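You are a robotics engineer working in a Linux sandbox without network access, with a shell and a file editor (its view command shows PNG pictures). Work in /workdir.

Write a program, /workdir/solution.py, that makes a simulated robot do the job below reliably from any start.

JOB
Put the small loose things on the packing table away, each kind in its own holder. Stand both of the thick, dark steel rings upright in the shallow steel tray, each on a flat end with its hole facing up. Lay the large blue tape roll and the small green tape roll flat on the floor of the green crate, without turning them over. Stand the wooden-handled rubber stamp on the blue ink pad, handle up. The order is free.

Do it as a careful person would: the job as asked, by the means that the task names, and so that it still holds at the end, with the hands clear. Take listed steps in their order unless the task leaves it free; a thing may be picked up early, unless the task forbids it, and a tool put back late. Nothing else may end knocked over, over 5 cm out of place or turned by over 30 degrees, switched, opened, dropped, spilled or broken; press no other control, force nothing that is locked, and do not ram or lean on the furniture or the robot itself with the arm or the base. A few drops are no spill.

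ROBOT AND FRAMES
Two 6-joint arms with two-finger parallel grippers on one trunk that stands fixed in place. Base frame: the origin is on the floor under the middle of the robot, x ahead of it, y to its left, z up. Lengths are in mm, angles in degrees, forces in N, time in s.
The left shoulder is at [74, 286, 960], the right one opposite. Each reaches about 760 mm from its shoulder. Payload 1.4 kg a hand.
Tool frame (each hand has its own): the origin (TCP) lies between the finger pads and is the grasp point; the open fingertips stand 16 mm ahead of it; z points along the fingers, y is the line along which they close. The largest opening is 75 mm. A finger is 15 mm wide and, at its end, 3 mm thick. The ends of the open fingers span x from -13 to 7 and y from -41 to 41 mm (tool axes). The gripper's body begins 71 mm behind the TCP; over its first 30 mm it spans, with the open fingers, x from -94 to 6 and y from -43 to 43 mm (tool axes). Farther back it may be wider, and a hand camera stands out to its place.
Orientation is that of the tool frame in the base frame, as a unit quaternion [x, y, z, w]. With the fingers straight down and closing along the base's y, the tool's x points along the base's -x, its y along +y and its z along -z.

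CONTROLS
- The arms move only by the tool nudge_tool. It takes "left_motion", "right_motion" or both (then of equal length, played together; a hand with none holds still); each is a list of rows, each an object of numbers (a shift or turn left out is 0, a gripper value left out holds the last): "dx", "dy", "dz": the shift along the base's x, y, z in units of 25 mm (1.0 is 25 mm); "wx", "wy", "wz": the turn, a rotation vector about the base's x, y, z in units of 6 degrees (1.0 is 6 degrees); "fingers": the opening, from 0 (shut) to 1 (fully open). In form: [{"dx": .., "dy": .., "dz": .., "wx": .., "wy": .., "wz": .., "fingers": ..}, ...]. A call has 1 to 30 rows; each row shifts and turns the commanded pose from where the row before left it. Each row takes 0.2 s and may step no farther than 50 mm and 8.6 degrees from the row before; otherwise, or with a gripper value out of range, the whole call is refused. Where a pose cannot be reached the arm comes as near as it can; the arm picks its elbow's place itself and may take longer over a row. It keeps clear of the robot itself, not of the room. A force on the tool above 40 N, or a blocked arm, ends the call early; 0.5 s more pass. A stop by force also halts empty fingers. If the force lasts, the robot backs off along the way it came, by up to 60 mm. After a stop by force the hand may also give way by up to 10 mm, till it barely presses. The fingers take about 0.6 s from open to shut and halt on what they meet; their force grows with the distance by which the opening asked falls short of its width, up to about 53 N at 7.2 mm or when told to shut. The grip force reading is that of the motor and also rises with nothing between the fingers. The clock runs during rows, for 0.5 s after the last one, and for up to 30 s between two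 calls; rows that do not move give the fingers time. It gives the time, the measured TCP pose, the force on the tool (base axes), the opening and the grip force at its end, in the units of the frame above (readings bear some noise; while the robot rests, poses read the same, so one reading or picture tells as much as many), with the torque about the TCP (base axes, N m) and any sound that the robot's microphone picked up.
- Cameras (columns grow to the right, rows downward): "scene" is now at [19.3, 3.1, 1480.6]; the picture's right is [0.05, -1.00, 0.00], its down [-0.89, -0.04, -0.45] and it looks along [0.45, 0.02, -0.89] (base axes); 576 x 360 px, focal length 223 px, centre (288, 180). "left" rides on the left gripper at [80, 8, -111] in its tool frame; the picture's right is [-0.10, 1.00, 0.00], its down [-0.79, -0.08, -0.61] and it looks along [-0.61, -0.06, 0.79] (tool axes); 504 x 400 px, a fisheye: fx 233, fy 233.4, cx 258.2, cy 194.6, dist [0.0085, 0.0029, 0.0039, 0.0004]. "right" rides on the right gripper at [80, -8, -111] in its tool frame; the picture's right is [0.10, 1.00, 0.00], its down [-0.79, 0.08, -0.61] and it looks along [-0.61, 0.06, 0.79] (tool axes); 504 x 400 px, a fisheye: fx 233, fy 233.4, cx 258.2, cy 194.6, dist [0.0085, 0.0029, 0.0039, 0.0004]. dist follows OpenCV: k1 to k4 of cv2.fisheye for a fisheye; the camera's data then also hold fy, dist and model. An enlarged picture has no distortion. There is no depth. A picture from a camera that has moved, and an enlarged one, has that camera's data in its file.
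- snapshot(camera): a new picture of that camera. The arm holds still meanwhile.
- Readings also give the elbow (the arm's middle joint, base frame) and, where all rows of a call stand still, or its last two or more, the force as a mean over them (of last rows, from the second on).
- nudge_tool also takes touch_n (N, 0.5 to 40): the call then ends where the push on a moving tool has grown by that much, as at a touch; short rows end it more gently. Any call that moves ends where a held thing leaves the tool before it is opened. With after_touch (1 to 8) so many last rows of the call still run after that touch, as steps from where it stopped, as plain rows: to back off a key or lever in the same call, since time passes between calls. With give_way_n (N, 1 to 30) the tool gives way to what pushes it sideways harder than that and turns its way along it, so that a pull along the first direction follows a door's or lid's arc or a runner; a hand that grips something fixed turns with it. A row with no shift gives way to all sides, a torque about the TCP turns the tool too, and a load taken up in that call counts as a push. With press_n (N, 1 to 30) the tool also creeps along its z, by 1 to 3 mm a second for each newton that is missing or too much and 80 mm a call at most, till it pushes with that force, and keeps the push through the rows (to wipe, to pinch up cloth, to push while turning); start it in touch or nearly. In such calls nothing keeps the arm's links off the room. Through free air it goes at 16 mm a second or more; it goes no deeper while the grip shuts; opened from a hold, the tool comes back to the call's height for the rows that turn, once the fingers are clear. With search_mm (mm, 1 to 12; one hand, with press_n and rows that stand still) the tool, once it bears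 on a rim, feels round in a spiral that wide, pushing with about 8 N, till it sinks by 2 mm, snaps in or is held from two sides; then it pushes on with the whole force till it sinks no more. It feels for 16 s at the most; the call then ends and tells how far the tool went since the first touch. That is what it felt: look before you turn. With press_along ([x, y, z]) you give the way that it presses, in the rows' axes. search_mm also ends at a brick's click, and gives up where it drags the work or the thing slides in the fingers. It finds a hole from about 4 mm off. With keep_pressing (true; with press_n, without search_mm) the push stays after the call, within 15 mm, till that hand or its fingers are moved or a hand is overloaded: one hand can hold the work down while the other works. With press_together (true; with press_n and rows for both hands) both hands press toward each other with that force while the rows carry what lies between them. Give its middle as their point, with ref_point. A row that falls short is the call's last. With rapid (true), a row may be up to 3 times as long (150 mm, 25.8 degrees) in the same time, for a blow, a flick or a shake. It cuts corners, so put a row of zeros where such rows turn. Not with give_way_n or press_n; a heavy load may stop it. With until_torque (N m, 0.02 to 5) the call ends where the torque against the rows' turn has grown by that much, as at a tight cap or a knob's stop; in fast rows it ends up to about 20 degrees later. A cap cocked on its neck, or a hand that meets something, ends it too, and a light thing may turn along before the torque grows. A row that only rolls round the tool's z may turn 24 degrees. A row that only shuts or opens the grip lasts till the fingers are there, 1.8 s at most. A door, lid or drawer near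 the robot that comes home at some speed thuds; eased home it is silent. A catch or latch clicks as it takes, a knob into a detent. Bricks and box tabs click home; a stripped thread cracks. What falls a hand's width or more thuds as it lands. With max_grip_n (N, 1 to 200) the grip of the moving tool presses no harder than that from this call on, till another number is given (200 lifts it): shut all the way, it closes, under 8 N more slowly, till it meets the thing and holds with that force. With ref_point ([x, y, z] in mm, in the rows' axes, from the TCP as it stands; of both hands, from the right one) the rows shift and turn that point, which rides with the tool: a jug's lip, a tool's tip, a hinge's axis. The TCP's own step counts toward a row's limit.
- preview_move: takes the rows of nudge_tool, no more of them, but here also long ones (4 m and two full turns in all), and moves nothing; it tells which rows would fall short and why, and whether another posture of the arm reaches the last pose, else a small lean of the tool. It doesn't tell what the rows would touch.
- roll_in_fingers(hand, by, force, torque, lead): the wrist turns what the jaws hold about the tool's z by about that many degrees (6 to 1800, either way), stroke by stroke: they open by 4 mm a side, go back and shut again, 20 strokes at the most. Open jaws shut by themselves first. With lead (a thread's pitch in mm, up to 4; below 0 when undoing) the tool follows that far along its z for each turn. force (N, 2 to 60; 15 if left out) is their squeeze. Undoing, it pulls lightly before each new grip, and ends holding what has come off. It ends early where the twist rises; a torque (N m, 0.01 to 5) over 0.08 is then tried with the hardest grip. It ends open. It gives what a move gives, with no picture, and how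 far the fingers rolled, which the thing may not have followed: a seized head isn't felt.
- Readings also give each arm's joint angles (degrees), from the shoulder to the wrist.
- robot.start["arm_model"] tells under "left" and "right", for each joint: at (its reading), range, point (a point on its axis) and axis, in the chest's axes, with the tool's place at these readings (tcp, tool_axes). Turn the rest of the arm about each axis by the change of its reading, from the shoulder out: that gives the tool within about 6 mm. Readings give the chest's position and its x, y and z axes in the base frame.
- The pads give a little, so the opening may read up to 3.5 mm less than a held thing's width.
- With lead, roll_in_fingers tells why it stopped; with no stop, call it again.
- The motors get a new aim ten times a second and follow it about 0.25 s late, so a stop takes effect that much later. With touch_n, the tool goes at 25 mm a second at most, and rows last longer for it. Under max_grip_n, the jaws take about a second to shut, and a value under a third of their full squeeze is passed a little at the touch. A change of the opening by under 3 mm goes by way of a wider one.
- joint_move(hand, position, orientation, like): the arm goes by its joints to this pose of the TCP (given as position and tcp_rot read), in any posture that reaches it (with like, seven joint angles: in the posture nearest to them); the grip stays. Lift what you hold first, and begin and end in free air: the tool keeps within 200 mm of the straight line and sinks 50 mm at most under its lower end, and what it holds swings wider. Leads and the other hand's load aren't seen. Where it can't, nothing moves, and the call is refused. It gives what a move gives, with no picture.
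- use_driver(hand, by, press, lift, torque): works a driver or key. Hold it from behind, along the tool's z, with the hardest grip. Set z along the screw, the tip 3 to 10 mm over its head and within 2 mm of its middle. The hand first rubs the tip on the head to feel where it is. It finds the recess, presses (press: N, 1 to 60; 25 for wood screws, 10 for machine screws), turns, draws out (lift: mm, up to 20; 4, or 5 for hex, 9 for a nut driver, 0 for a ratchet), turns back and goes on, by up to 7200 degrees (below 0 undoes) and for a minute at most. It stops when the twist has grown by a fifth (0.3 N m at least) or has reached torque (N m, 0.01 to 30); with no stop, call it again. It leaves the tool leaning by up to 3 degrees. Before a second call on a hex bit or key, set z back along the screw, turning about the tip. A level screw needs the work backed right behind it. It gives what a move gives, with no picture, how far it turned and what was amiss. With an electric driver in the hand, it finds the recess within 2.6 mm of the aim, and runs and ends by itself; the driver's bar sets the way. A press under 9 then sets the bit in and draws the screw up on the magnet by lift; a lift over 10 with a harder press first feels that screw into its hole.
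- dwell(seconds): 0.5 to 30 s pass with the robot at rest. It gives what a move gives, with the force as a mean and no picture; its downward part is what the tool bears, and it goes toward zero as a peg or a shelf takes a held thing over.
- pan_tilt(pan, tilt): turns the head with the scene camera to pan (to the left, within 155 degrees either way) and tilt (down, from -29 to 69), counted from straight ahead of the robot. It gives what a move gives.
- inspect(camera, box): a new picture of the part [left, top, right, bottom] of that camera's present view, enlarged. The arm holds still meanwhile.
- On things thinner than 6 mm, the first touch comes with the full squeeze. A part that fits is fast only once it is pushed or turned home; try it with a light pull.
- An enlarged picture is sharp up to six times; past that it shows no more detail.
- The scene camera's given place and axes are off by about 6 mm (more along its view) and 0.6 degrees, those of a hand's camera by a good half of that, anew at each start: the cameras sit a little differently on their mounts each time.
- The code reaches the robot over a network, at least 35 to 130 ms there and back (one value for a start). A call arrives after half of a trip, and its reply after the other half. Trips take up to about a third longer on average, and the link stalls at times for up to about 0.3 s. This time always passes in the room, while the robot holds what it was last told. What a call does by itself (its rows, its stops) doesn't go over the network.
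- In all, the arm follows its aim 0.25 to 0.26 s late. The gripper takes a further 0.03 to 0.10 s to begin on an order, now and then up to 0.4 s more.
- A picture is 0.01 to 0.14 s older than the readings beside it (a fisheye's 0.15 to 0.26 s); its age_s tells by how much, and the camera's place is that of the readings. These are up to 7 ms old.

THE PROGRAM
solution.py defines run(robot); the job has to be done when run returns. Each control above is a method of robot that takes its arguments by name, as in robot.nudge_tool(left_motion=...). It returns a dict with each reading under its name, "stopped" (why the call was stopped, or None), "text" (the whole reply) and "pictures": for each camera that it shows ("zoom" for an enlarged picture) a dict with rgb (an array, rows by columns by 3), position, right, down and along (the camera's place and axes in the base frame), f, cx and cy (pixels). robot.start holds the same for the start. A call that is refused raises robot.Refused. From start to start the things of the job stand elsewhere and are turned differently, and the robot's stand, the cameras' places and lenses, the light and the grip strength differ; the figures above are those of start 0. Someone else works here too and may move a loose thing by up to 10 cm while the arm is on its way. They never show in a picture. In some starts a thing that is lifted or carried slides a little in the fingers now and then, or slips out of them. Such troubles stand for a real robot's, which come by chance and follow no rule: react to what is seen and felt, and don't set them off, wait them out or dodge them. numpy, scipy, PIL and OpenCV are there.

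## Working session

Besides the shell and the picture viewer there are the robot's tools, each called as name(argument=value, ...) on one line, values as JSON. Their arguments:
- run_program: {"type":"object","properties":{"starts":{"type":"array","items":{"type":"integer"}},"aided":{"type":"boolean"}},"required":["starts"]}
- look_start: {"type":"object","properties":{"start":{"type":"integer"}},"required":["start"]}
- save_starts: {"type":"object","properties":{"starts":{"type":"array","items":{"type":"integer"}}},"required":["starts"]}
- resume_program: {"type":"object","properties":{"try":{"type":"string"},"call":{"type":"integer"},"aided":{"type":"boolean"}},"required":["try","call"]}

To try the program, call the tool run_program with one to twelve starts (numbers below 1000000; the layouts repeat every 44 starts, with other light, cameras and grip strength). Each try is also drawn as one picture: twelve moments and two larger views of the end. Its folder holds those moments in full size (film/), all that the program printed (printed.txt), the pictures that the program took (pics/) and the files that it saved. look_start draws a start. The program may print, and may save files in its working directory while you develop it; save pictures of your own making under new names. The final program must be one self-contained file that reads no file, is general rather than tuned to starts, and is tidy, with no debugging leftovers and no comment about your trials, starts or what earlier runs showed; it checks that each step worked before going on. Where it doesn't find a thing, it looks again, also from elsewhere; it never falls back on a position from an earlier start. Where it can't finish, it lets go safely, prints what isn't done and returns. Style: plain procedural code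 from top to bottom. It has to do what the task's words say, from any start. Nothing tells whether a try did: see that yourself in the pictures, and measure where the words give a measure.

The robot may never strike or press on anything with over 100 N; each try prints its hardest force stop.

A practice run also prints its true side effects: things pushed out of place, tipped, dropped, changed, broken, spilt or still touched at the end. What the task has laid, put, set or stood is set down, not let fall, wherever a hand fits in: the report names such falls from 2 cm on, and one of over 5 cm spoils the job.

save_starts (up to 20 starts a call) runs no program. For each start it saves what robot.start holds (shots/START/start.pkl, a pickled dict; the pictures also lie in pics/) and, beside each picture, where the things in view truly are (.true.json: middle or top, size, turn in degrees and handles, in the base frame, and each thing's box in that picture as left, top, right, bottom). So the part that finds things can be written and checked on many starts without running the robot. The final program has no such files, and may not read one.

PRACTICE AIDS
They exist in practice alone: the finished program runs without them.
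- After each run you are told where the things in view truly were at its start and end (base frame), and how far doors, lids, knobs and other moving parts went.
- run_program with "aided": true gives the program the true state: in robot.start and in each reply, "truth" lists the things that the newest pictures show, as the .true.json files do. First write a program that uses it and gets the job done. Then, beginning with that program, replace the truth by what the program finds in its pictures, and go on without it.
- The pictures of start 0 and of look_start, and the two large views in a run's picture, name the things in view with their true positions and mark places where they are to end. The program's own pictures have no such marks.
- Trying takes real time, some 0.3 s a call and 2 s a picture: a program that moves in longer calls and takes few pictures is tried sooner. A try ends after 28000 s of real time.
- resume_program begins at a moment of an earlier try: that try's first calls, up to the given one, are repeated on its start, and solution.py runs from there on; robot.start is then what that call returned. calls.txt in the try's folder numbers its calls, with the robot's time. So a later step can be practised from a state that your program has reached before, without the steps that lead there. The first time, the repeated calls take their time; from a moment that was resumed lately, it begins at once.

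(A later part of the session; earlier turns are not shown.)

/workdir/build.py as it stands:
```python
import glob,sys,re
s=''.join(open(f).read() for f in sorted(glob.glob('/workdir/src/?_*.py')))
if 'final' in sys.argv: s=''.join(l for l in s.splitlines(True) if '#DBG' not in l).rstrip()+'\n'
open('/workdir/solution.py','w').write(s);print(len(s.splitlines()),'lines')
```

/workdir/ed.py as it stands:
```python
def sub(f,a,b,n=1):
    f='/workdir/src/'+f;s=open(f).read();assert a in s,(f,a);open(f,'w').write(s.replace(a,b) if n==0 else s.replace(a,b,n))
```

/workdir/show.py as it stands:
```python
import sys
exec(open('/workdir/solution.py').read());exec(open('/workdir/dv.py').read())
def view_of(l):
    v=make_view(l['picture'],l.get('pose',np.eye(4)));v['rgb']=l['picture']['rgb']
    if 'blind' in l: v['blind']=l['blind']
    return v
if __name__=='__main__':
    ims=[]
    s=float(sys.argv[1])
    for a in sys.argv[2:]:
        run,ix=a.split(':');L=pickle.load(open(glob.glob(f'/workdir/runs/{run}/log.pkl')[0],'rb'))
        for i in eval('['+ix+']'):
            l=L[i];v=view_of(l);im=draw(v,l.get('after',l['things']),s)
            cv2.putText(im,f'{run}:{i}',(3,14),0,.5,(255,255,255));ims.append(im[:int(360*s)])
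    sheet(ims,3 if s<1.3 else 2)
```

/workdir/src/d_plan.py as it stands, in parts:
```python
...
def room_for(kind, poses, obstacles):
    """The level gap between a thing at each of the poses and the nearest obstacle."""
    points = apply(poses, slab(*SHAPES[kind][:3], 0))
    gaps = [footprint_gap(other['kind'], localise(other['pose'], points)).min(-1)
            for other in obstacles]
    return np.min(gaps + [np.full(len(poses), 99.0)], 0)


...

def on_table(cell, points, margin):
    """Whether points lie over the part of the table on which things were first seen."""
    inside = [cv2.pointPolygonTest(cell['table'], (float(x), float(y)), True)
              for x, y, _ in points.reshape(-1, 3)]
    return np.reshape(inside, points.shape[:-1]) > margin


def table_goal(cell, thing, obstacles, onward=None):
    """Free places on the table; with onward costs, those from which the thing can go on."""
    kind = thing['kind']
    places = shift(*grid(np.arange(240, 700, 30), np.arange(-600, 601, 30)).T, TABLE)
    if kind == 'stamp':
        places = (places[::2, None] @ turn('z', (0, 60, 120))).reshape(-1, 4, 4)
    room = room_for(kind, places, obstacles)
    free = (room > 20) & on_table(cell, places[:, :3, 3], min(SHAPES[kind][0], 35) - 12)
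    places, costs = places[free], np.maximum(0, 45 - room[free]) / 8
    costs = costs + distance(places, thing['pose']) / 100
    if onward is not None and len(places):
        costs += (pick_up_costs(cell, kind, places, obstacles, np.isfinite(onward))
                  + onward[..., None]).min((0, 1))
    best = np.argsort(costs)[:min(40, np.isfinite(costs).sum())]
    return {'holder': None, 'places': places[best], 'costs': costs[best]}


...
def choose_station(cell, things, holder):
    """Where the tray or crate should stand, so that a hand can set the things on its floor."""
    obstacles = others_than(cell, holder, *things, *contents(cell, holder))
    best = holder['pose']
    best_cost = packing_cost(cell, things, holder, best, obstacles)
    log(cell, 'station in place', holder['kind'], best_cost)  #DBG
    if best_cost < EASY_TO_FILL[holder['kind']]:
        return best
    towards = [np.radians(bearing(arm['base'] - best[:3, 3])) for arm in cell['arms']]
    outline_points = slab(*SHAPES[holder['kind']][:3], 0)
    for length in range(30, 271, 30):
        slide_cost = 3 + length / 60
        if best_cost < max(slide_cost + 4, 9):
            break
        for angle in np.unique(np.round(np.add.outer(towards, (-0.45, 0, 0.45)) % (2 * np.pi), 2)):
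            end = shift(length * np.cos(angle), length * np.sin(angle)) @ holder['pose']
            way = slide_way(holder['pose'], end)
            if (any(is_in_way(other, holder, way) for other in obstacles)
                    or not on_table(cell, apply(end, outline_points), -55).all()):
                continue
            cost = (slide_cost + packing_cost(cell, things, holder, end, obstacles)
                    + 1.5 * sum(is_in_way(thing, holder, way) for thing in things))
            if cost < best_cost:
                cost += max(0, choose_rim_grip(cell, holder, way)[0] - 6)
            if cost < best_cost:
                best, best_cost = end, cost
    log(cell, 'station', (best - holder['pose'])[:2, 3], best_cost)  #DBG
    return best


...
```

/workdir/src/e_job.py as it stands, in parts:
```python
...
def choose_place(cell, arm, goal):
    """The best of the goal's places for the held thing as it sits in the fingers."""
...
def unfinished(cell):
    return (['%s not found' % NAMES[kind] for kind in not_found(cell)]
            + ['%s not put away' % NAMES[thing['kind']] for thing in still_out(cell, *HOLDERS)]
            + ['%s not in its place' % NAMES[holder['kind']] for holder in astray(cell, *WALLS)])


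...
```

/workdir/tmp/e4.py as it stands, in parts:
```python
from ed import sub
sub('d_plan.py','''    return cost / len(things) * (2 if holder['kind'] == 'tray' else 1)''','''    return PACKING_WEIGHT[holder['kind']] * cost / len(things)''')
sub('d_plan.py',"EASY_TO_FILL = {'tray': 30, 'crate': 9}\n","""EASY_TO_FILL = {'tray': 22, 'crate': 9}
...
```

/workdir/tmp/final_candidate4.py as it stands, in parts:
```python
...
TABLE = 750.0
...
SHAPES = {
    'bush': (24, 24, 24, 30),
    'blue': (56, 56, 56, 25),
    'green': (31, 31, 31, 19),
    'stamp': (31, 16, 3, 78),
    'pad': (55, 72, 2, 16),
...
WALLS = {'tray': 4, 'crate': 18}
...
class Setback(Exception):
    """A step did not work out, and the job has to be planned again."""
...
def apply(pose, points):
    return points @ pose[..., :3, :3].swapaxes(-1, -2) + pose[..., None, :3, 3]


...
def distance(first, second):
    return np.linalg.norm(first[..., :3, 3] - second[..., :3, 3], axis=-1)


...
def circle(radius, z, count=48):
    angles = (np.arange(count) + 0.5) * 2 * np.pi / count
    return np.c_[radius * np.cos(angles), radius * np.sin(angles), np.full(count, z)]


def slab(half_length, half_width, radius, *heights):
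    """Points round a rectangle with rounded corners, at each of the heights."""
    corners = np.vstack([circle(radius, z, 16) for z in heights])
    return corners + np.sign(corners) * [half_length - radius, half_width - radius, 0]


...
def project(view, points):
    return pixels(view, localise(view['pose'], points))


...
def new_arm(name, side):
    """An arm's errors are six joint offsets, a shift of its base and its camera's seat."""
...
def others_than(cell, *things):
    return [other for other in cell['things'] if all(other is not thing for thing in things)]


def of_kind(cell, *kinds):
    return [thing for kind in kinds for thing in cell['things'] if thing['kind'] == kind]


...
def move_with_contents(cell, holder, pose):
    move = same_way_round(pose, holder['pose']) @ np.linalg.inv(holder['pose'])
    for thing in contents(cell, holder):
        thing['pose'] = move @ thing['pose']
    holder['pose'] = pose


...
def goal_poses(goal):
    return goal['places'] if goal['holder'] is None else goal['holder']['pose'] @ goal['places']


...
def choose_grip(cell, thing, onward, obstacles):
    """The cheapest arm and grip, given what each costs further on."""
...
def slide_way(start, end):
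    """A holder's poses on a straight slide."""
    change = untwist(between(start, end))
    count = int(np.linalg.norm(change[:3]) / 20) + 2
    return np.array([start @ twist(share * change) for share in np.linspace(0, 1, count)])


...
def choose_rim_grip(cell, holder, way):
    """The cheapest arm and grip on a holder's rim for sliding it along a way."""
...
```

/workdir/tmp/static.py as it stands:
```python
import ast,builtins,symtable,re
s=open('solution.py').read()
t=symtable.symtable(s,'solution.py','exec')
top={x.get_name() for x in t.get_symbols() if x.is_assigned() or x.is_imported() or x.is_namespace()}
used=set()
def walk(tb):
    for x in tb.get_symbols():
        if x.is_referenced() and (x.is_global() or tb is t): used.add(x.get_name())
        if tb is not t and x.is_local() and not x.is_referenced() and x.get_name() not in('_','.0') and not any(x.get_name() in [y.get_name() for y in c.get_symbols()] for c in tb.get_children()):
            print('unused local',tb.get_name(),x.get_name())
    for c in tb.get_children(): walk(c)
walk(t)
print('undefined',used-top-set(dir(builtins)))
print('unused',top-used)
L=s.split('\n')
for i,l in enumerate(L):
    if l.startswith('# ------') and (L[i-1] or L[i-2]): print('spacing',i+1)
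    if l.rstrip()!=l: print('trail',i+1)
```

View /workdir/runs/047_start602622/film.png

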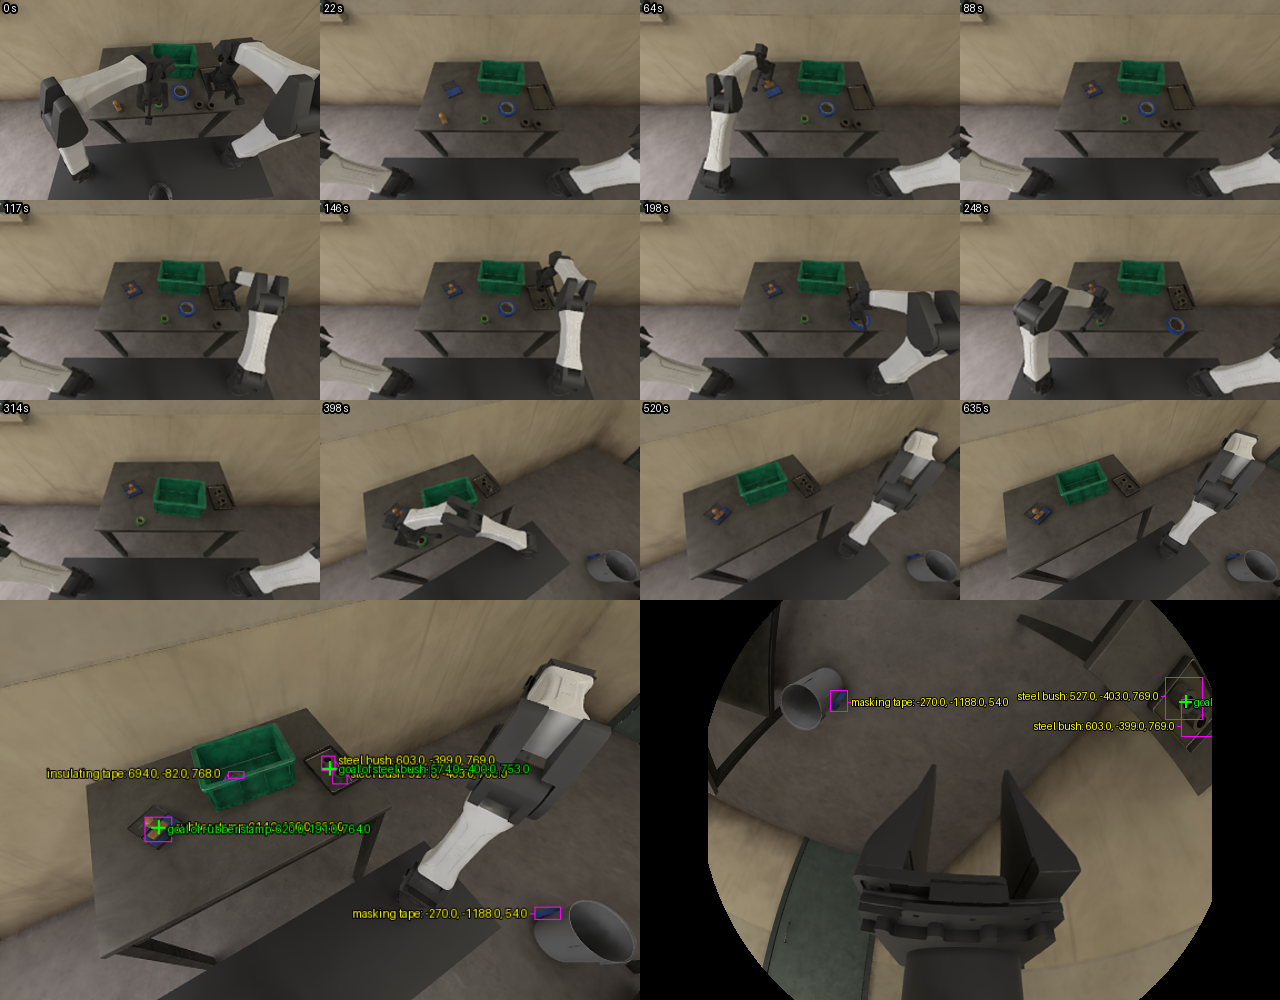

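```bash
cd /workdir; awk '{printf "%s:%s:%s  ", $1,$2,substr($4,1,5)}' runs/047_start602622/calls.txt | fold -w 220 | sed -n 5,16p; ls runs/047_start602622/pics/*.png | xargs -n1 basename | sed 's/.png//' | tr '\n' ' '
```

```text
nudge  60:128.2:snaps  61:130.9:nudge  62:131.1:snaps  63:134.0:nudge  64:134.1:snaps  65:135.7:nudge  66:138.1:nudge  67:144.3:nudge  68:144.4:snaps  69:146.4:nudge  70:148.2:nudge  71:150.0:nudge  72:151.9:nudge  73:15
4.5:nudge  74:154.6:snaps  75:156.3:nudge  76:159.4:nudge  77:161.1:nudge  78:162.5:nudge  79:165.9:nudge  80:166.0:snaps  81:177.4:nudge  82:183.0:nudge  83:183.2:snaps  84:185.9:nudge  85:186.0:snaps  86:187.6:nudge  8
7:190.4:nudge  88:190.6:snaps  89:192.1:nudge  90:194.7:nudge  91:197.7:nudge  92:197.8:snaps  93:199.4:nudge  94:201.6:nudge  95:201.7:snaps  96:204.5:nudge  97:206.1:nudge  98:207.5:nudge  99:210.3:nudge  100:210.4:sna
ps  101:213.3:nudge  102:217.2:nudge  103:223.4:nudge  104:223.5:snaps  105:226.2:nudge  106:226.3:snaps  107:227.9:nudge  108:229.3:nudge  109:231.7:nudge  110:231.8:snaps  111:233.3:nudge  112:235.8:nudge  113:238.4:nu
dge  114:238.6:snaps  115:240.1:nudge  116:242.3:nudge  117:242.4:snaps  118:245.3:nudge  119:247.0:nudge  120:248.4:nudge  121:251.2:nudge  122:251.3:snaps  123:253.7:nudge  124:258.5:nudge  125:264.4:nudge  126:264.5:s
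naps  127:267.8:nudge  128:267.9:snaps  129:269.6:nudge  130:273.2:nudge  131:273.3:snaps  132:275.0:nudge  133:276.6:nudge  134:282.1:nudge  135:283.9:nudge  136:287.1:nudge  137:287.2:snaps  138:289.5:nudge  139:292.5:
nudge  140:292.6:snaps  141:295.5:nudge  142:295.7:snaps  143:297.1:nudge  144:298.6:nudge  145:301.4:nudge  146:301.6:snaps  147:303.1:nudge  148:305.9:nudge  149:306.7:joint  150:308.2:nudge  151:311.0:nudge  152:314.3
:nudge  153:315.4:pan_t  154:315.5:inspe  155:315.6:inspe  156:317.9:pan_t  157:318.0:inspe  158:318.2:inspe  159:320.6:pan_t  160:320.7:inspe  161:320.8:inspe  162:323.4:pan_t  163:323.5:inspe  164:323.6:inspe  165:326.
4:pan_t  166:326.6:inspe  167:326.7:inspe  168:333.0:nudge  169:333.1:snaps  170:338.9:nudge  171:342.3:nudge  172:342.4:snaps  173:346.4:nudge  174:346.6:snaps  175:352.7:nudge  176:356.1:nudge  177:356.2:snaps  178:359
.5:nudge  179:365.6:nudge  180:365.7:snaps  181:370.2:nudge  182:370.3:snaps  183:377.0:nudge  184:382.0:nudge  185:382.1:snaps  186:385.1:nudge  187:391.7:nudge  188:393.1:nudge  189:393.2:snaps  190:396.3:nudge  191:39
6.4:snaps  192:398.1:nudge  193:399.8:nudge  194:401.4:nudge  195:403.0:nudge  196:405.6:nudge  197:405.8:snaps  198:407.2:nudge  199:410.1:nudge  200:416.7:nudge  201:419.0:nudge  202:419.1:snaps  203:420.9:nudge  204:4
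26.2:nudge  205:426.3:snaps  206:429.6:nudge  207:431.4:nudge  208:433.2:nudge  209:436.6:nudge  210:436.8:snaps  211:438.3:nudge  212:443.9:nudge  213:444.1:snaps  214:446.8:nudge  215:446.9:snaps  216:448.4:nudge  217:
000_left 000_right 000_scene 005_right 012_left 016_zoom 017_zoom 020_zoom 021_zoom 025_left 027_left 031_left 037_left 041_left 048_left 052_right 055_right 060_right 065_right 068_right 075_right 078_right 081_right 083_right 088_right 096_right 103_right 107_right 109_right 113_right 118_right 121_right 127_right 132_left 134_left 138_left 143_left 146_left 152_left 157_right 159_right 162_right 169_right 172_right 174_right 179_right 188_zoom 189_zoom 191_zoom 192_zoom 194_zoom 195_zoom 197_zoom 198_zoom 200_zoom 201_zoom 204_right 207_left 209_left 213_right 216_left 218_left 222_right 226_right 228_right 235_right 240_right 244_right 249_right 253_right 255_right 259_right 266_right 270_zoom 271_zoom 273_zoom 274_zoom 276_zoom 277_zoom 279_zoom 280_zoom 282_zoom 283_zoom 286_right 289_left 291_left 294_right 298_left 300_left 303_right 308_zoom 309_zoom 311_zoom 312_zoom 314_zoom 315_zoom 317_zoom 318_zoom 320_zoom 321_zoom 323_right 327_left 329_left 332_right 335_left 337_left 341_right 345_zoom 346_zoom 348_zoom 349_zoom 351_zoom 352_zoom 354_zoom 355_zoom 357_zoom 358_zoom 
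```

```bash
cd /workdir && python3 - <<'E'
import cv2,numpy as np,json
r=[]
for n in ('169_right','172_right','174_right','179_right','188_zoom','189_zoom'):
    im=cv2.imread(f'runs/047_start602622/pics/{n}.png');im=cv2.resize(im,(504,400));cv2.putText(im,n,(3,14),0,.5,(255,255,255));r.append(im)
    j=json.load(open(f'runs/047_start602622/pics/{n}.json'));print(n,{k:j[k] for k in j if k in('position','along','right','down')})
cv2.imwrite('tmp/g.png',np.vstack([np.hstack(r[:3]),np.hstack(r[3:])]))
E
ls runs/047_start602622/pics | sed -n '/^17[0-9]/p;/^18[0-9]/p' | tr '\n' ' '; echo; python3 - <<'E'
import glob,re
for f in sorted(glob.glob('/workdir/runs/0[1234]*/trace.txt')):
    T=open(f).read().splitlines()
    for k,l in enumerate(T):
        if ' STOP ' in l and 'left the tool' in l:
            w=[x for x in T[:k] if ' width ' in x][-1];g=[x for x in T[:k] if ' GRASP ' in x][-1];c=[x for x in T[:k] if ' CARRY ' in x][-1]
            s=[x for x in T[k:] if ' survey ' in x][0]
            kind=g.split()[2]
            m=re.search(kind[:2]+r'(\(.*?\))?\[.*?\]\S*',s.split('survey')[1])
            print(f.split('/')[3],kind,c.split()[3],'dt',round(float(l.split()[0])-float(w.split()[0]),1),re.search(r'row \d+',l)[0],'from',re.search(r'\[.*?\]',g)[0],'at',l[l.rindex('['):],'->',m and m[0].replace('np.float64',''))
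E
```

```text
169_right {'position': [360.0, -241.5, 985.9], 'right': [0.0541, 0.9976, -0.0434], 'down': [0.1973, 0.0319, 0.9798], 'along': [0.9788, -0.0616, -0.1951]}
172_right {'position': [297.6, -377.7, 977.2], 'right': [0.0485, 0.9983, 0.0349], 'down': [0.8724, -0.0595, 0.4853], 'along': [0.4864, 0.0069, -0.8737]}
174_right {'position': [293.1, -374.7, 923.8], 'right': [0.0523, 0.998, 0.0365], 'down': [0.8794, -0.0633, 0.4719], 'along': [0.4732, 0.0074, -0.8809]}
179_right {'position': [293.5, -373.3, 893.0], 'right': [0.0492, 0.9981, 0.0371], 'down': [0.8792, -0.0609, 0.4726], 'along': [0.4739, 0.0093, -0.8805]}
188_zoom {'position': [29.3, -0.0, 1490.7], 'right': [0.0003, -1.0, 0.0], 'down': [-0.8203, -0.0003, -0.5719], 'along': [0.5719, 0.0002, -0.8203]}
189_zoom {'position': [29.3, -0.0, 1490.7], 'right': [0.0003, -1.0, 0.0], 'down': [-0.8203, -0.0003, -0.5719], 'along': [0.5719, 0.0002, -0.8203]}
172_right.json 172_right.png 174_right.json 174_right.png 179_right.json 179_right.png 188_zoom.json 188_zoom.png 189_zoom.json 189_zoom.png 
014_start10 green crate dt 4.2 row 7 from [336.4  88.7 769.4] at [338.4  86.6 918.9] -> gr[340.4  85.4]1.0/1.0
018_start28 blue crate dt 2.9 row 9 from [379.8  93.7 768.1] at [376.5  95.  814.4] -> bl[359.4  56.2]1.0/1.0
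020_start441648 green crate dt 8.4 row 28 from [421.8  90.5 770.6] at [447.4 -46.9 947.2] -> None
021_start446191 blue None dt 5.0 row 10 from [315.7  -5.6 771.5] at [356.4  68.7 893.8] -> bl[270.    4.8]1.0/1.0
021_start46103 blue crate dt 3.4 row 1 from [480.6 -10.5 770.6] at [478.7  -9.7 813.6] -> bl[501.4  14.9]1.0/1.0
021_start585453 blue None dt 2.6 row 10 from [465.5   7.7 770.5] at [463.5   8.5 820.2] -> bl[495.3 -28.6]1.0/1.0
021_start70189 blue crate dt 17.1 row 2 from [ 407.9 -378.8  771.1] at [473.  -59.6 805.9] -> bl[510.7 -31.9]0.6/1.0
023_start12 blue crate dt 2.1 row 8 from [367.9  77.1 768.1] at [365.6  77.5 818.1] -> bl[345.   38.6]1.0/1.0
023_start3 blue crate dt 2.4 row 9 from [347.4  54.9 776.9] at [346.8  54.  821.3] -> bl('F', (766.0), (14.0))[391.2  36.9]1.0/1.0
024_start27 blue crate dt 2.3 row 9 from [ 291.3 -180.6  771.1] at [ 290.6 -181.2  820.8] -> bl[ 312.8 -143.5]1.0/1.0
024_start27 blue crate dt 2.7 row 9 from [ 289.4 -184.3  771.1] at [ 288.2 -183.5  820.9] -> bl[ 298.9 -139.5]1.0/1.0
026_start203800 blue crate dt 2.7 row 10 from [293.5 -92.6 771.1] at [294.9 -94.3 820.9] -> bl[ 326.  -117.3]1.0/1.0
028_start392848 blue crate dt 13.3 row 9 from [ 326.8 -114.1  771.1] at [566.8  67.  886.8] -> bl[599.7  28.4]1.0/1.0
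028_start543780 blue crate dt 3.2 row 1 from [377.   84.7 768.1] at [378.1  86.4 818.2] -> bl[368.7  47.1]1.0/1.0
042_start129 blue crate dt 2.3 row 9 from [310.3 238.4 771.1] at [310.  238.1 821.1] -> bl[304.1 192.5]1.0/1.0
044_start645762 blue crate dt 2.6 row 10 from [ 454.5 -256.7  771.5] at [ 452.  -257.6  819.2] -> bl[ 449.2 -214. ]1.0/1.0
044_start645762 blue crate dt 2.7 row 11 from [ 450.4 -260.9  771.5] at [ 444.4 -259.7  819.2] -> bl[ 447.1 -211.1]1.0/1.0
046_start781876 blue crate dt 3.2 row 1 from [377.5 310.8 771.1] at [381.6 311.2 820.4] -> bl[401.6 336.5]1.0/1.0
```

View /workdir/tmp/g.png

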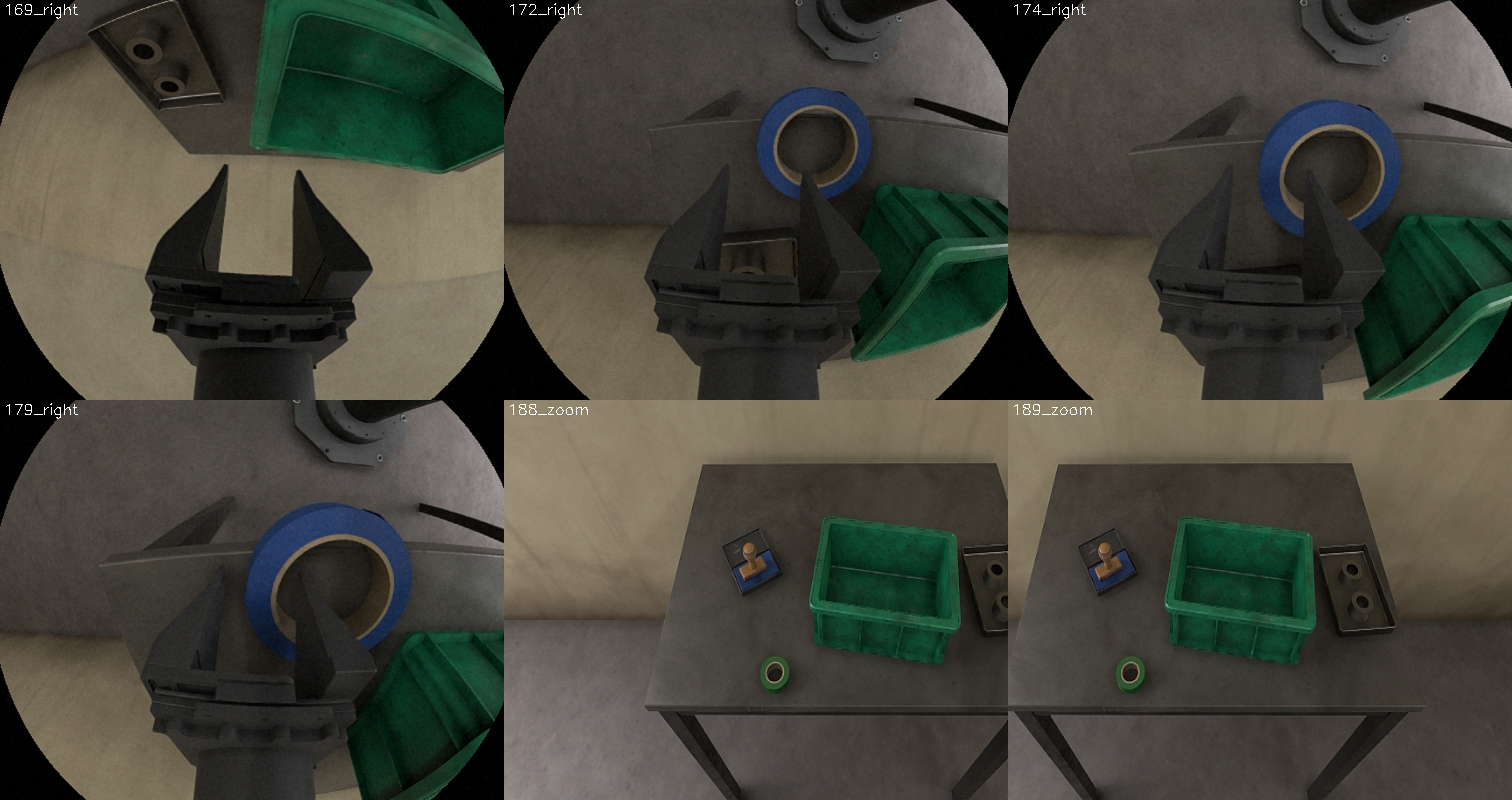

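```bash
cd /workdir && ls *.py tmp/*.py | tr '\n' ' '; echo; ls -t *.py | head -12; for f in dry.py plan.py; do [ -f $f ] && { echo "== $f"; cat $f; }; done
```

```text
base.py build.py chk.py dv.py ed.py inject.py kin.py lay.py plan0.py plan1.py plan2.py plot.py rect.py sheet.py show.py solution.py stats.py t1.py t10.py t11.py t12.py t13.py t2.py t3.py t4.py t5.py t6.py t7.py t8.py t9.py tab.py tmp/ch1.py tmp/ch2.py tmp/ch3.py tmp/d41.py tmp/d42.py tmp/d43.py tmp/d44.py tmp/d45.py tmp/d46.py tmp/d47.py tmp/d50.py tmp/d51.py tmp/d52.py tmp/d53.py tmp/d54.py tmp/d55.py tmp/d56.py tmp/d57.py tmp/dev_036.py tmp/e.py tmp/e1.py tmp/e2.py tmp/e3.py tmp/e4.py tmp/e5.py tmp/final_candidate.py tmp/final_candidate2.py tmp/final_candidate3.py tmp/final_candidate4.py tmp/green.py tmp/lookout.py tmp/m1.py tmp/m2.py tmp/m3.py tmp/m4.py tmp/reach.py tmp/reach2.py tmp/s2.py tmp/s3.py tmp/sol_old.py tmp/static.py tmp/tidy.py tmp/u.py tmp/v.py tmp/v2.py tmp/v3.py tmp/w.py tmp/x.py tmp/x2.py tmp/x3.py tmp/y.py tmp/z.py view_grip.py vis0.py 
solution.py
t13.py
t12.py
inject.py
t11.py
t9.py
t10.py
chk.py
t7.py
t8.py
stats.py
ed.py
```

```bash
cd /workdir && for f in t13.py t12.py t11.py tab.py; do echo "== $f"; cat $f | cut -c1-220; done
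```

```text
== t13.py
import sys
exec(open('/workdir/show.py').read().split("if __name__")[0])
from multiprocessing import Pool
def work(f):
    L=pickle.load(open(f,'rb'));out=[];rng=np.random.default_rng(1)
    for i,l in enumerate(L):
        if 'pose' not in l or (l['arm'] and (l['arm']['held'] or rng.random()<.6)): continue
        v=view_of(l)
        for t in l['after']: t.setdefault('fallen',False)
        for t in l['after']:
            if t['kind'] not in TAPES: continue
            oth=[o for o in l['after'] if o is not t]
            mid,span=(np.array([560,0,TABLE]),(300,520)) if l['arm'] is None else (np.r_[(v['pose']@shift(z=150))[:2,3],TABLE],(200,200))
            d=detect(v,t['kind'],mid,span,oth)
            out.append((f.split('/')[-2],i,t['kind'],l['arm'] is None,round(t.get('share',-1),2),round(t.get('match',-1),2),d and (round(float(distance(d['pose'],t['pose']))),d['fallen'],round(lean(d['pose'])),round(d['p
    return out
with Pool(4) as p: R=sum(p.map(work,sorted(glob.glob(f'/workdir/runs/{sys.argv[1]}/log.pkl'))),[])
pickle.dump(R,open('tmp/t13.pkl','wb'))
print(len(R),sum(r[6] is not None for r in R))
for r in R:
    if r[6] and (r[6][0]>12 or r[6][1]): print(*r[:4],float(r[4]),float(r[5]),[float(x) for x in r[6]])
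== t12.py
import sys
exec(open('/workdir/show.py').read().split("if __name__")[0])
L=pickle.load(open(glob.glob(f'/workdir/runs/{sys.argv[1]}/log.pkl')[0],'rb'))
i=int(sys.argv[2]);things=L[i]['after']
arms={a['name']:a for a in [new_arm('left',1),new_arm('right',-1)]}
for l in L[:i]:
    if l['arm']: arms[l['arm']['name']]=l['arm']
th=[t for t in things if t['fallen']][0];oth=[t for t in things if t is not th]
print(th['pose']);print([(t['kind'],t['pose'][:3,3],round(heading(t['pose']))) for t in oth if t['kind'] in('crate','blue')])
G=grips_for(th['kind'])[0]
P=(th['pose']@symmetries(th['kind']))[:,None]@G
P=P.reshape(-1,4,4)
for a in arms.values():
    j,r,p=solve(a,P);ok=(r>4)&(p>3)
    B=hand_balls(a,OPENINGS[th['kind']][0])
    g={t['kind']:clearance(B,P[ok],[t]) for t in oth if t['kind'] in('crate','blue')}
    print(a['name'],ok.sum(),{k:(v>5).sum() for k,v in g.items()})
    m=np.minimum(*g.values())
    for k in np.argsort(-m)[:6]: print('  ',{kk:round(v[k],1) for kk,v in g.items()},j[ok][k],round(P[ok][k][2,1],2),round(r[ok][k]))
print('levelled')
c=(th['pose']@shift(z=10))[:3,3]
P=((shift(*c)@shift(z=-10)@symmetries(th['kind']))[:,None]@G).reshape(-1,4,4)
for a in arms.values():
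    cost=pose_costs(a,P,75,oth,20)
    for k in np.argsort(cost)[:5]: print('  ',round(cost[k],1),solve(a,P[k])[0],round(between(th['pose'],P[k])[2,1],2))
== t11.py
import sys
exec(open('/workdir/show.py').read().split("if __name__")[0])
kind=sys.argv[1];ims=[]
for a in sys.argv[2:]:
    run,ix=a.split(':');L=pickle.load(open(glob.glob(f'/workdir/runs/{run}/log.pkl')[0],'rb'))
    for i in eval('['+ix+']'):
        l=L[i];v=view_of(l);oth=[t for t in l['after'] if t['kind']!=kind]
        cr=[t for t in oth if t['kind']=='crate'][0]
        mid,span=(np.array([560,0,TABLE]),(300,520)) if l['arm'] is None else (cr['pose'][:3,3],(200,200))
        t0=time.time();f=detect(v,kind,mid,span,oth)
        print(run,i,f and (f['pose'][:3,3],f['pose'][:3,2]*10,round(lean(f['pose']),1),f['fallen'],round(f['match'],2),round(f['share'],2)),round(time.time()-t0,1))
        im=draw(v,[f] if f else [],1.5,oth);ims.append(im[:540])
sheet(ims,3)
== tab.py
import json,pickle,glob,numpy as np
for s in range(40):
    d=pickle.load(open(f'shots/{s}/start.pkl','rb'))
    T={}
    for c in ['scene','left','right']:
        for t in json.load(open(f'shots/{s}/pics/000_{c}.true.json'))['things']:
            p=t.get('centre',t.get('top'))
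            T[(t['name'],round(p[0]),round(p[1]))]=t if (t['name'],round(p[0]),round(p[1])) not in T or 'centre' in t else T[(t['name'],round(p[0]),round(p[1]))]
    print(s,'L',[int(x) for x in d['left_position']],'R',[int(x) for x in d['right_position']],d['head pan, tilt'],d['chest position'],d['chest axes'][0])
    print('    ',' | '.join(f"{k[0].split()[-1] if 'tape' not in k[0] else k[0][:4]} {k[1]},{k[2]} y{int(t['yaw'])}" for k,t in sorted(T.items())))
    for k,t in T.items():
        globals().setdefault('S',{}).setdefault(k[0],set()).add((tuple(t['size']),tuple(t.get('foot_top_z',[t.get('top',[0,0,0])[2]])),t.get('tilt')))
for k,v in S.items(): print(k,v)
```

```bash
cd /workdir && python3 build.py && cat > tmp/dry.py <<'E'
import sys,re,time,copy
exec(open('show.py').read().split("if __name__")[0])
from multiprocessing import Pool
def log(*a): pass
OUT=[]
def depth(cell,p): return cv2.pointPolygonTest(cell['table'],(float(p[0,3]),float(p[1,3])),True)
def carry(cell, thing, goal, onward):
    cost, arm, grip = choose_grip(cell, thing, onward, others_than(cell, thing))
    if np.isinf(cost): raise Setback('no way')
    arm['held'],arm['hold']=thing,np.linalg.inv(grip)
    try: place=choose_place(cell,arm,goal)
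    finally: arm['held']=None
    thing['pose']=goal_poses(place)
    if goal['holder'] is None: OUT.append(f"stage-{thing['kind']}({cost:.0f},in {depth(cell,thing['pose'])-SHAPES[thing['kind']][0]:.0f})")
    else: OUT.append(f"{thing['kind'][:2]}{cost:.0f}")
def slide(cell, holder, end):
    cost, arm, grip = choose_rim_grip(cell, holder, slide_way(holder['pose'], end))
    if np.isinf(cost): raise Setback('no slide')
    OUT.append(f"{holder['kind']}{distance(end,holder['pose']):.0f}/{cost:.0f}");holder['gripped_at']=grip
    move_with_contents(cell,holder,end)
def work(f):
    OUT.clear()
    L=pickle.load(open(f,'rb'))
    k=[i for i,l in enumerate(L) if l['arm'] is not None][0]
    things=L[k]['things']
    for t in things: t.setdefault('fallen',False)
    cell={'arms':[new_arm('left',1),new_arm('right',-1)],'things':things,'homes':{},'stations':{}}
    for h in of_kind(cell,*WALLS): cell['homes'][h['kind']]=h['pose']
    outlines=[apply(t['pose'],slab(*SHAPES[t['kind']][:3],0)) for t in things]
    cell['table']=cv2.convexHull(np.vstack(outlines)[:,:2].astype(np.float32))
    for h in('pad','tray','crate'):
        for step in (fill_holder,return_holder):
            try:
                for _ in range(10):
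                    if not step(cell,h): break
            except Setback as e: OUT.append('SETBACK '+str(e))
    return ' '.join(OUT)+' '+str(unfinished(cell) or '')
F={}
for f in sorted(glob.glob('runs/0[234]*/log.pkl')): F[int(re.search(r'start(\d+)',f)[1])%44]=f
keys=sorted(F) if len(sys.argv)<2 else [int(a) for a in sys.argv[1:]]
with Pool(4) as p:
    for k,r in zip(keys,p.imap(work,[F[k] for k in keys])): print(k,r,flush=True)
E
nproc; time OMP_NUM_THREADS=1 python3 tmp/dry.py > tmp/dry0.txt; cat tmp/dry0.txt; python3 -c "print(602622%44)"
```

```text
1797 lines
2
0 st2 bu5 bu7 stage-blue(8,in -18) stage-green(7,in -1) crate180/2 bl5 gr2 crate180/2 
1 st2 bu2 bu1 stage-blue(6,in -32) stage-green(6,in 10) crate180/3 bl4 gr2 crate180/3 
2 st1 bu3 bu2 bl10 gr3 
3 st1 bu3 bu2 stage-blue(8,in -31) crate60/2 bl6 gr4 crate60/2 
4 st9 bu5 bu8 stage-blue(13,in -30) crate210/5 bl10 gr1 crate210/5 
5 st0 bu1 bu1 stage-blue(9,in 41) crate180/2 bl6 gr1 crate180/2 
6 st2 bu4 bu4 stage-blue(7,in -9) crate180/2 bl5 gr2 crate180/2 
7 st0 bu1 bu1 stage-blue(6,in -33) stage-green(7,in 11) crate90/2 bl5 gr3 crate90/2 
8 st1 bu3 bu4 stage-green(9,in 136) crate210/4 bl6 gr1 crate210/4 
9 st3 bu4 bu4 stage-blue(7,in -17) stage-green(6,in 35) crate120/3 bl4 gr8 crate120/3 
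10 st1 bu1 bu0 stage-blue(11,in -18) crate120/2 bl9 gr6 crate120/2 
11 st1 bu3 bu4 bl23 gr13 
12 st2 bu4 bu1 crate60/2 bl10 gr5 crate60/2 
13 st0 bu2 bu3 stage-blue(8,in -12) crate150/2 bl6 gr2 crate150/2 
14 st3 bu8 bu9 stage-blue(16,in 1) crate210/6 bl13 stage-green(12,in 44) gr6 crate210/6 
15 st1 bu3 bu2 crate180/7 bl11 gr11 crate180/7 
16 st2 bu5 bu10 stage-blue(9,in -10) crate180/3 bl7 gr13 crate180/3 
17 st1 bu0 bu1 stage-blue(13,in 21) crate210/3 bl8 gr3 crate210/3 
18 st1 bu3 bu2 stage-blue(11,in -16) crate120/3 bl5 gr9 crate120/3 
19 st1 bu5 bu3 crate90/4 bl10 bl15 bl15 bl15 bl15 bl15 bl15 bl15 bl15 crate90/4 ['blue tape roll not put away', 'green tape roll not put away']
20 st6 bu8 bu8 stage-blue(9,in 33) stage-green(8,in 2) crate240/5 bl8 gr1 crate240/5 
21 st1 bu3 bu3 stage-blue(7,in 0) crate120/3 bl4 gr7 crate120/3 
22 st1 bu1 bu0 crate30/2 bl7 gr3 crate30/2 
23 st1 bu2 bu2 bl12 gr6 
24 st2 bu4 bu2 bl20 gr11 
25 st2 bu4 bu4 stage-blue(7,in 17) crate210/4 bl4 gr2 crate210/4 
26 st1 bu1 bu2 stage-blue(11,in 11) crate150/3 bl9 gr17 crate150/3 
27 st1 bu1 bu1 crate150/4 bl13 gr9 crate150/4 
28 st0 bu1 bu1 bl15 gr13 
29 st1 bu1 bu0 bl14 gr6 
30 st1 bu7 bu5 stage-blue(12,in 118) crate240/4 bl8 gr9 crate240/4 
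31 st1 bu1 bu1 stage-blue(7,in 13) crate150/2 bl4 gr6 crate150/2 
32 st3 bu1 bu0 crate60/1 bl8 gr5 crate60/1 
33 st1 bu7 bu7 stage-blue(13,in -25) crate240/6 bl10 gr6 crate240/6 
34 st0 bu3 bu0 crate60/2 bl10 gr7 crate60/2 
35 st1 bu1 bu1 bl22 gr12 
36 st1 bu1 bu1 stage-blue(11,in -28) crate120/3 bl8 gr7 crate120/3 
37 st0 bu2 bu1 bl16 gr7 
38 st1 bu0 bu0 stage-blue(11,in -28) crate210/2 bl6 gr9 crate210/2 
39 st2 bu2 bu1 bl18 gr11 
40 st1 bu1 bu0 stage-blue(9,in -33) crate240/4 bl5 gr3 crate240/4 
41 st1 tray120/17 bu8 bu2 tray109/5 crate120/5 bl6 gr4 crate120/5 
42
real	4m58.614s
user	9m9.219s
sys	0m32.327s
```

```bash
cd /workdir && PYTHONPATH=. python3 - <<'E'
from ed import sub
sub('d_plan.py','''def on_table(cell, points, margin):
    """Whether points lie over the part of the table on which things were first seen."""''','''def table_gap(cell, points):
    """How far points lie inside the part of the table on which things were first seen."""''')
sub('d_plan.py','''    return np.reshape(inside, points.shape[:-1]) > margin''','''    return np.reshape(inside, points.shape[:-1])''')
sub('d_plan.py','''    """Free places on the table; with onward costs, those from which the thing can go on."""''','''    """Free places away from the table's edge; with onward costs, those that lead on well."""''')
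sub('d_plan.py','''    room = room_for(kind, places, obstacles)
    free = (room > 20) & on_table(cell, places[:, :3, 3], min(SHAPES[kind][0], 35) - 12)
    places, costs = places[free], np.maximum(0, 45 - room[free]) / 8
    costs = costs + distance(places, thing['pose']) / 100
''','''    room, inside = room_for(kind, places, obstacles), table_gap(cell, places[:, :3, 3])
    costs = (np.maximum(0, 45 - room) / 8 + np.maximum(0, SHAPES[kind][0] + 20 - inside) ** 2 / 130
             + distance(places, thing['pose']) / 100)
    free = (room > 20) & (inside > min(SHAPES[kind][0], 35) - 12)
    places, costs = places[free], costs[free]
''')
sub('d_plan.py','''or not on_table(cell, apply(end, outline_points), -55).all()):''','''or table_gap(cell, apply(end, outline_points)).min() < -55):''')
E
python3 build.py; grep -n "on_table" solution.py; sed -i "s/    thing\['pose'\]=goal_poses(place)/    thing['pose']=goal_poses(place);thing['fallen']=False/" tmp/dry.py; sed -i 's/Pool(4)/Pool(2)/' tmp/dry.py; time OMP_NUM_THREADS=1 python3 tmp/dry.py 0 1 3 4 5 6 7 9 10 13 14 16 17 18 19 20 21 25 26 30 31 33 36 38 40 > tmp/dry1.txt; cat tmp/dry1.txt
```

```text
1798 lines
0 st2 bu5 bu7 stage-blue(11,in 18) stage-green(8,in 27) crate180/2 bl6 gr19 crate180/2 
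1 st2 bu2 bu1 stage-blue(10,in 4) stage-green(7,in 10) crate180/3 bl4 gr2 crate180/3 
3 st1 bu3 bu2 stage-blue(19,in -15) crate60/2 bl6 gr4 crate60/2 
4 st9 bu5 bu8 stage-blue(16,in 8) crate210/5 bl10 gr1 crate210/5 
5 st0 bu1 bu1 stage-blue(9,in 41) crate180/2 bl6 gr1 crate180/2 
6 st2 bu4 bu4 stage-blue(8,in 17) crate180/2 bl5 gr2 crate180/2 
7 st0 bu1 bu1 stage-blue(10,in 14) stage-green(7,in 39) crate90/2 bl5 gr7 crate90/2 
9 st3 bu4 bu4 stage-blue(7,in 27) stage-green(6,in 35) crate120/3 bl4 gr8 crate120/3 
10 st1 bu1 bu0 stage-blue(12,in 17) crate120/2 bl10 gr6 crate120/2 
13 st0 bu2 bu3 stage-blue(8,in 19) crate150/2 bl6 gr2 crate150/2 
14 st3 bu8 bu9 stage-blue(16,in 19) crate210/6 bl13 stage-green(12,in 44) gr6 crate210/6 
16 st2 bu5 bu10 stage-blue(14,in 2) crate180/3 bl7 gr13 crate180/3 
17 st1 bu0 bu1 stage-blue(13,in 21) crate210/3 bl8 gr3 crate210/3 
18 st1 bu3 bu2 stage-blue(13,in 16) crate120/3 bl9 gr7 crate120/3 
19 st1 bu5 bu3 crate90/4 bl10 gr8 crate90/4 
20 st6 bu8 bu8 stage-blue(9,in 33) stage-green(8,in 24) crate240/5 bl8 gr1 crate240/5 
21 st1 bu3 bu3 stage-blue(7,in 29) crate120/3 bl4 gr7 crate120/3 
25 st2 bu4 bu4 stage-blue(7,in 17) crate210/4 bl4 gr2 crate210/4 
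26 st1 bu1 bu2 stage-blue(12,in 11) crate150/3 bl9 gr17 crate150/3 
30 st1 bu7 bu5 stage-blue(12,in 118) crate240/4 bl8 gr9 crate240/4 
31 st1 bu1 bu1 stage-blue(7,in 25) crate150/2 bl4 gr6 crate150/2 
33 st1 bu7 bu7 stage-blue(17,in -0) crate240/6 bl10 gr6 crate240/6 
36 st1 bu1 bu1 stage-blue(20,in -8) crate120/3 bl10 gr7 crate120/3 
38 st1 bu0 bu0 stage-blue(29,in -28) crate210/2 bl6 gr9 crate210/2 
40 st1 bu1 bu0 stage-blue(18,in 12) crate240/4 bl10 gr3 crate240/4 
real	3m32.394s
user	6m29.604s
sys	0m17.970s
```

```bash
cd /workdir && cat > tmp/dry2.py <<'E'
src=open('tmp/dry.py').read().split("keys=sorted")[0]
exec(src)
_carry=carry;ST=[]
def carry(cell,thing,goal,onward):
    _carry(cell,thing,goal,onward)
    if goal['holder'] is None: ST.append((dict(thing),cell['table'],[dict(t) for t in cell['things']]))
_slide=slide;SL=[]
def slide(cell,holder,end):
    _slide(cell,holder,end);SL.append(dict(holder))
def pic(k):
    ST.clear();SL.clear();r=work(F[k]);L=pickle.load(open(F[k],'rb'))
    l=[l for l in L if l['arm'] is None][0];v=view_of(l)
    im=np.ascontiguousarray(v['rgb'][...,::-1]).copy()
    def poly(P,c): cv2.polylines(im,[project(v,P).astype(np.int32)],True,c,1,cv2.LINE_AA)
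    for t,h,_ in ST:
        poly(np.c_[h[:,0],np.full(len(h),TABLE)],(0,255,255));poly(apply(t['pose'],circle(SHAPES[t['kind']][0],0)),(0,0,255))
    for t in SL[:1]: poly(apply(t['pose'],slab(*SHAPES[t['kind']][:3],0)),(255,255,255))
    cv2.putText(im,str(k),(3,24),0,.8,(255,255,255));return cv2.resize(im,(840,int(840*im.shape[0]/im.shape[1])))
with Pool(2) as p: I=p.map(pic,[int(a) for a in sys.argv[1:]])
I=[cv2.resize(i,(840,410)) for i in I]
cv2.imwrite('tmp/g.png',np.vstack([np.hstack(I[i:i+2]) for i in range(0,len(I),2)]))
E
OMP_NUM_THREADS=1 python3 tmp/dry2.py 3 36 38 33
```

```text
(no output)
```

View /workdir/tmp/g.png

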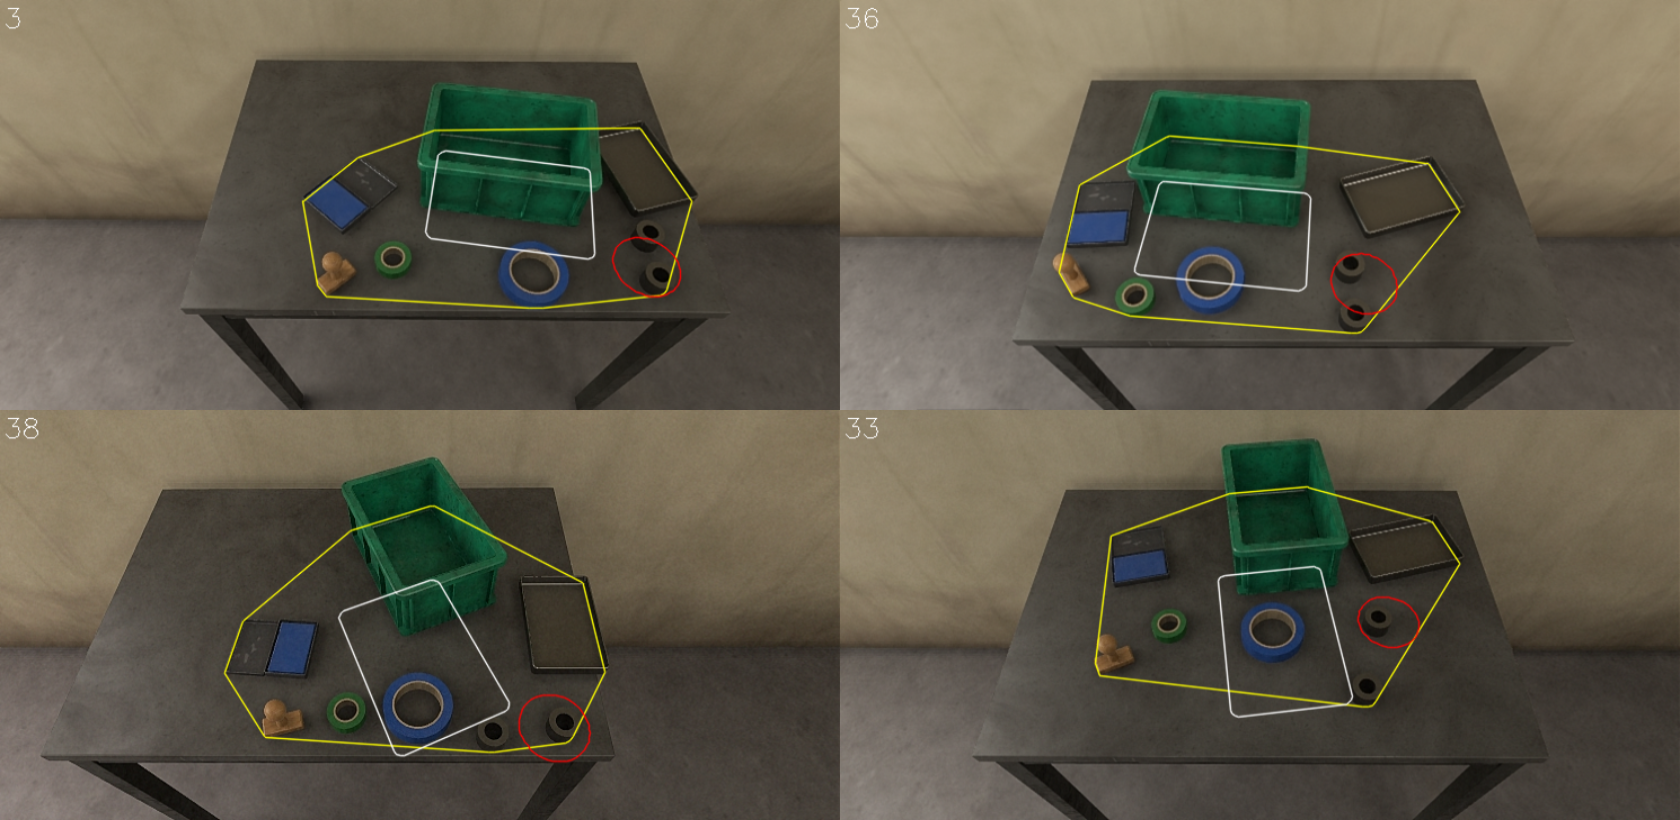

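```bash
cd /workdir && python3 build.py final && python3 tmp/static.py | grep -v "unused local"; awk 'length>100' solution.py; grep -n "log(\|pickle\|DBG" solution.py; cp solution.py tmp/final_candidate5.py; python3 - <<'E'
import glob,re,random
used={int(re.search(r'start(\d+)',f)[1]) for f in glob.glob('runs/*_start*')}
print([(s,s%44,s in used) for s in [863678, 491594, 99607, 451301, 516752, 445715, 697543, 459701,648723, 525435, 482259, 747271, 204765, 763403]])
random.seed(77)
for lay in (0,38,40,16,1,4,7,42,3,33,36):
    s=random.randrange(1000,22000)*44+lay;print(lay,s,s in used,end='; ')
E
```

```text
1741 lines
undefined set()
unused {'run'}
[(863678, 2, False), (491594, 26, False), (99607, 35, False), (451301, 37, False), (516752, 16, False), (445715, 39, False), (697543, 11, False), (459701, 33, False), (648723, 31, False), (525435, 31, False), (482259, 19, False), (747271, 19, False), (204765, 33, False), (763403, 3, False)]
0 408364 False; 38 513914 False; 40 328500 False; 16 390736 False; 1 322433 False; 4 209884 False; 7 465439 False; 42 730662 False; 3 848367 False; 33 925441 False; 36 386884 False; 
```

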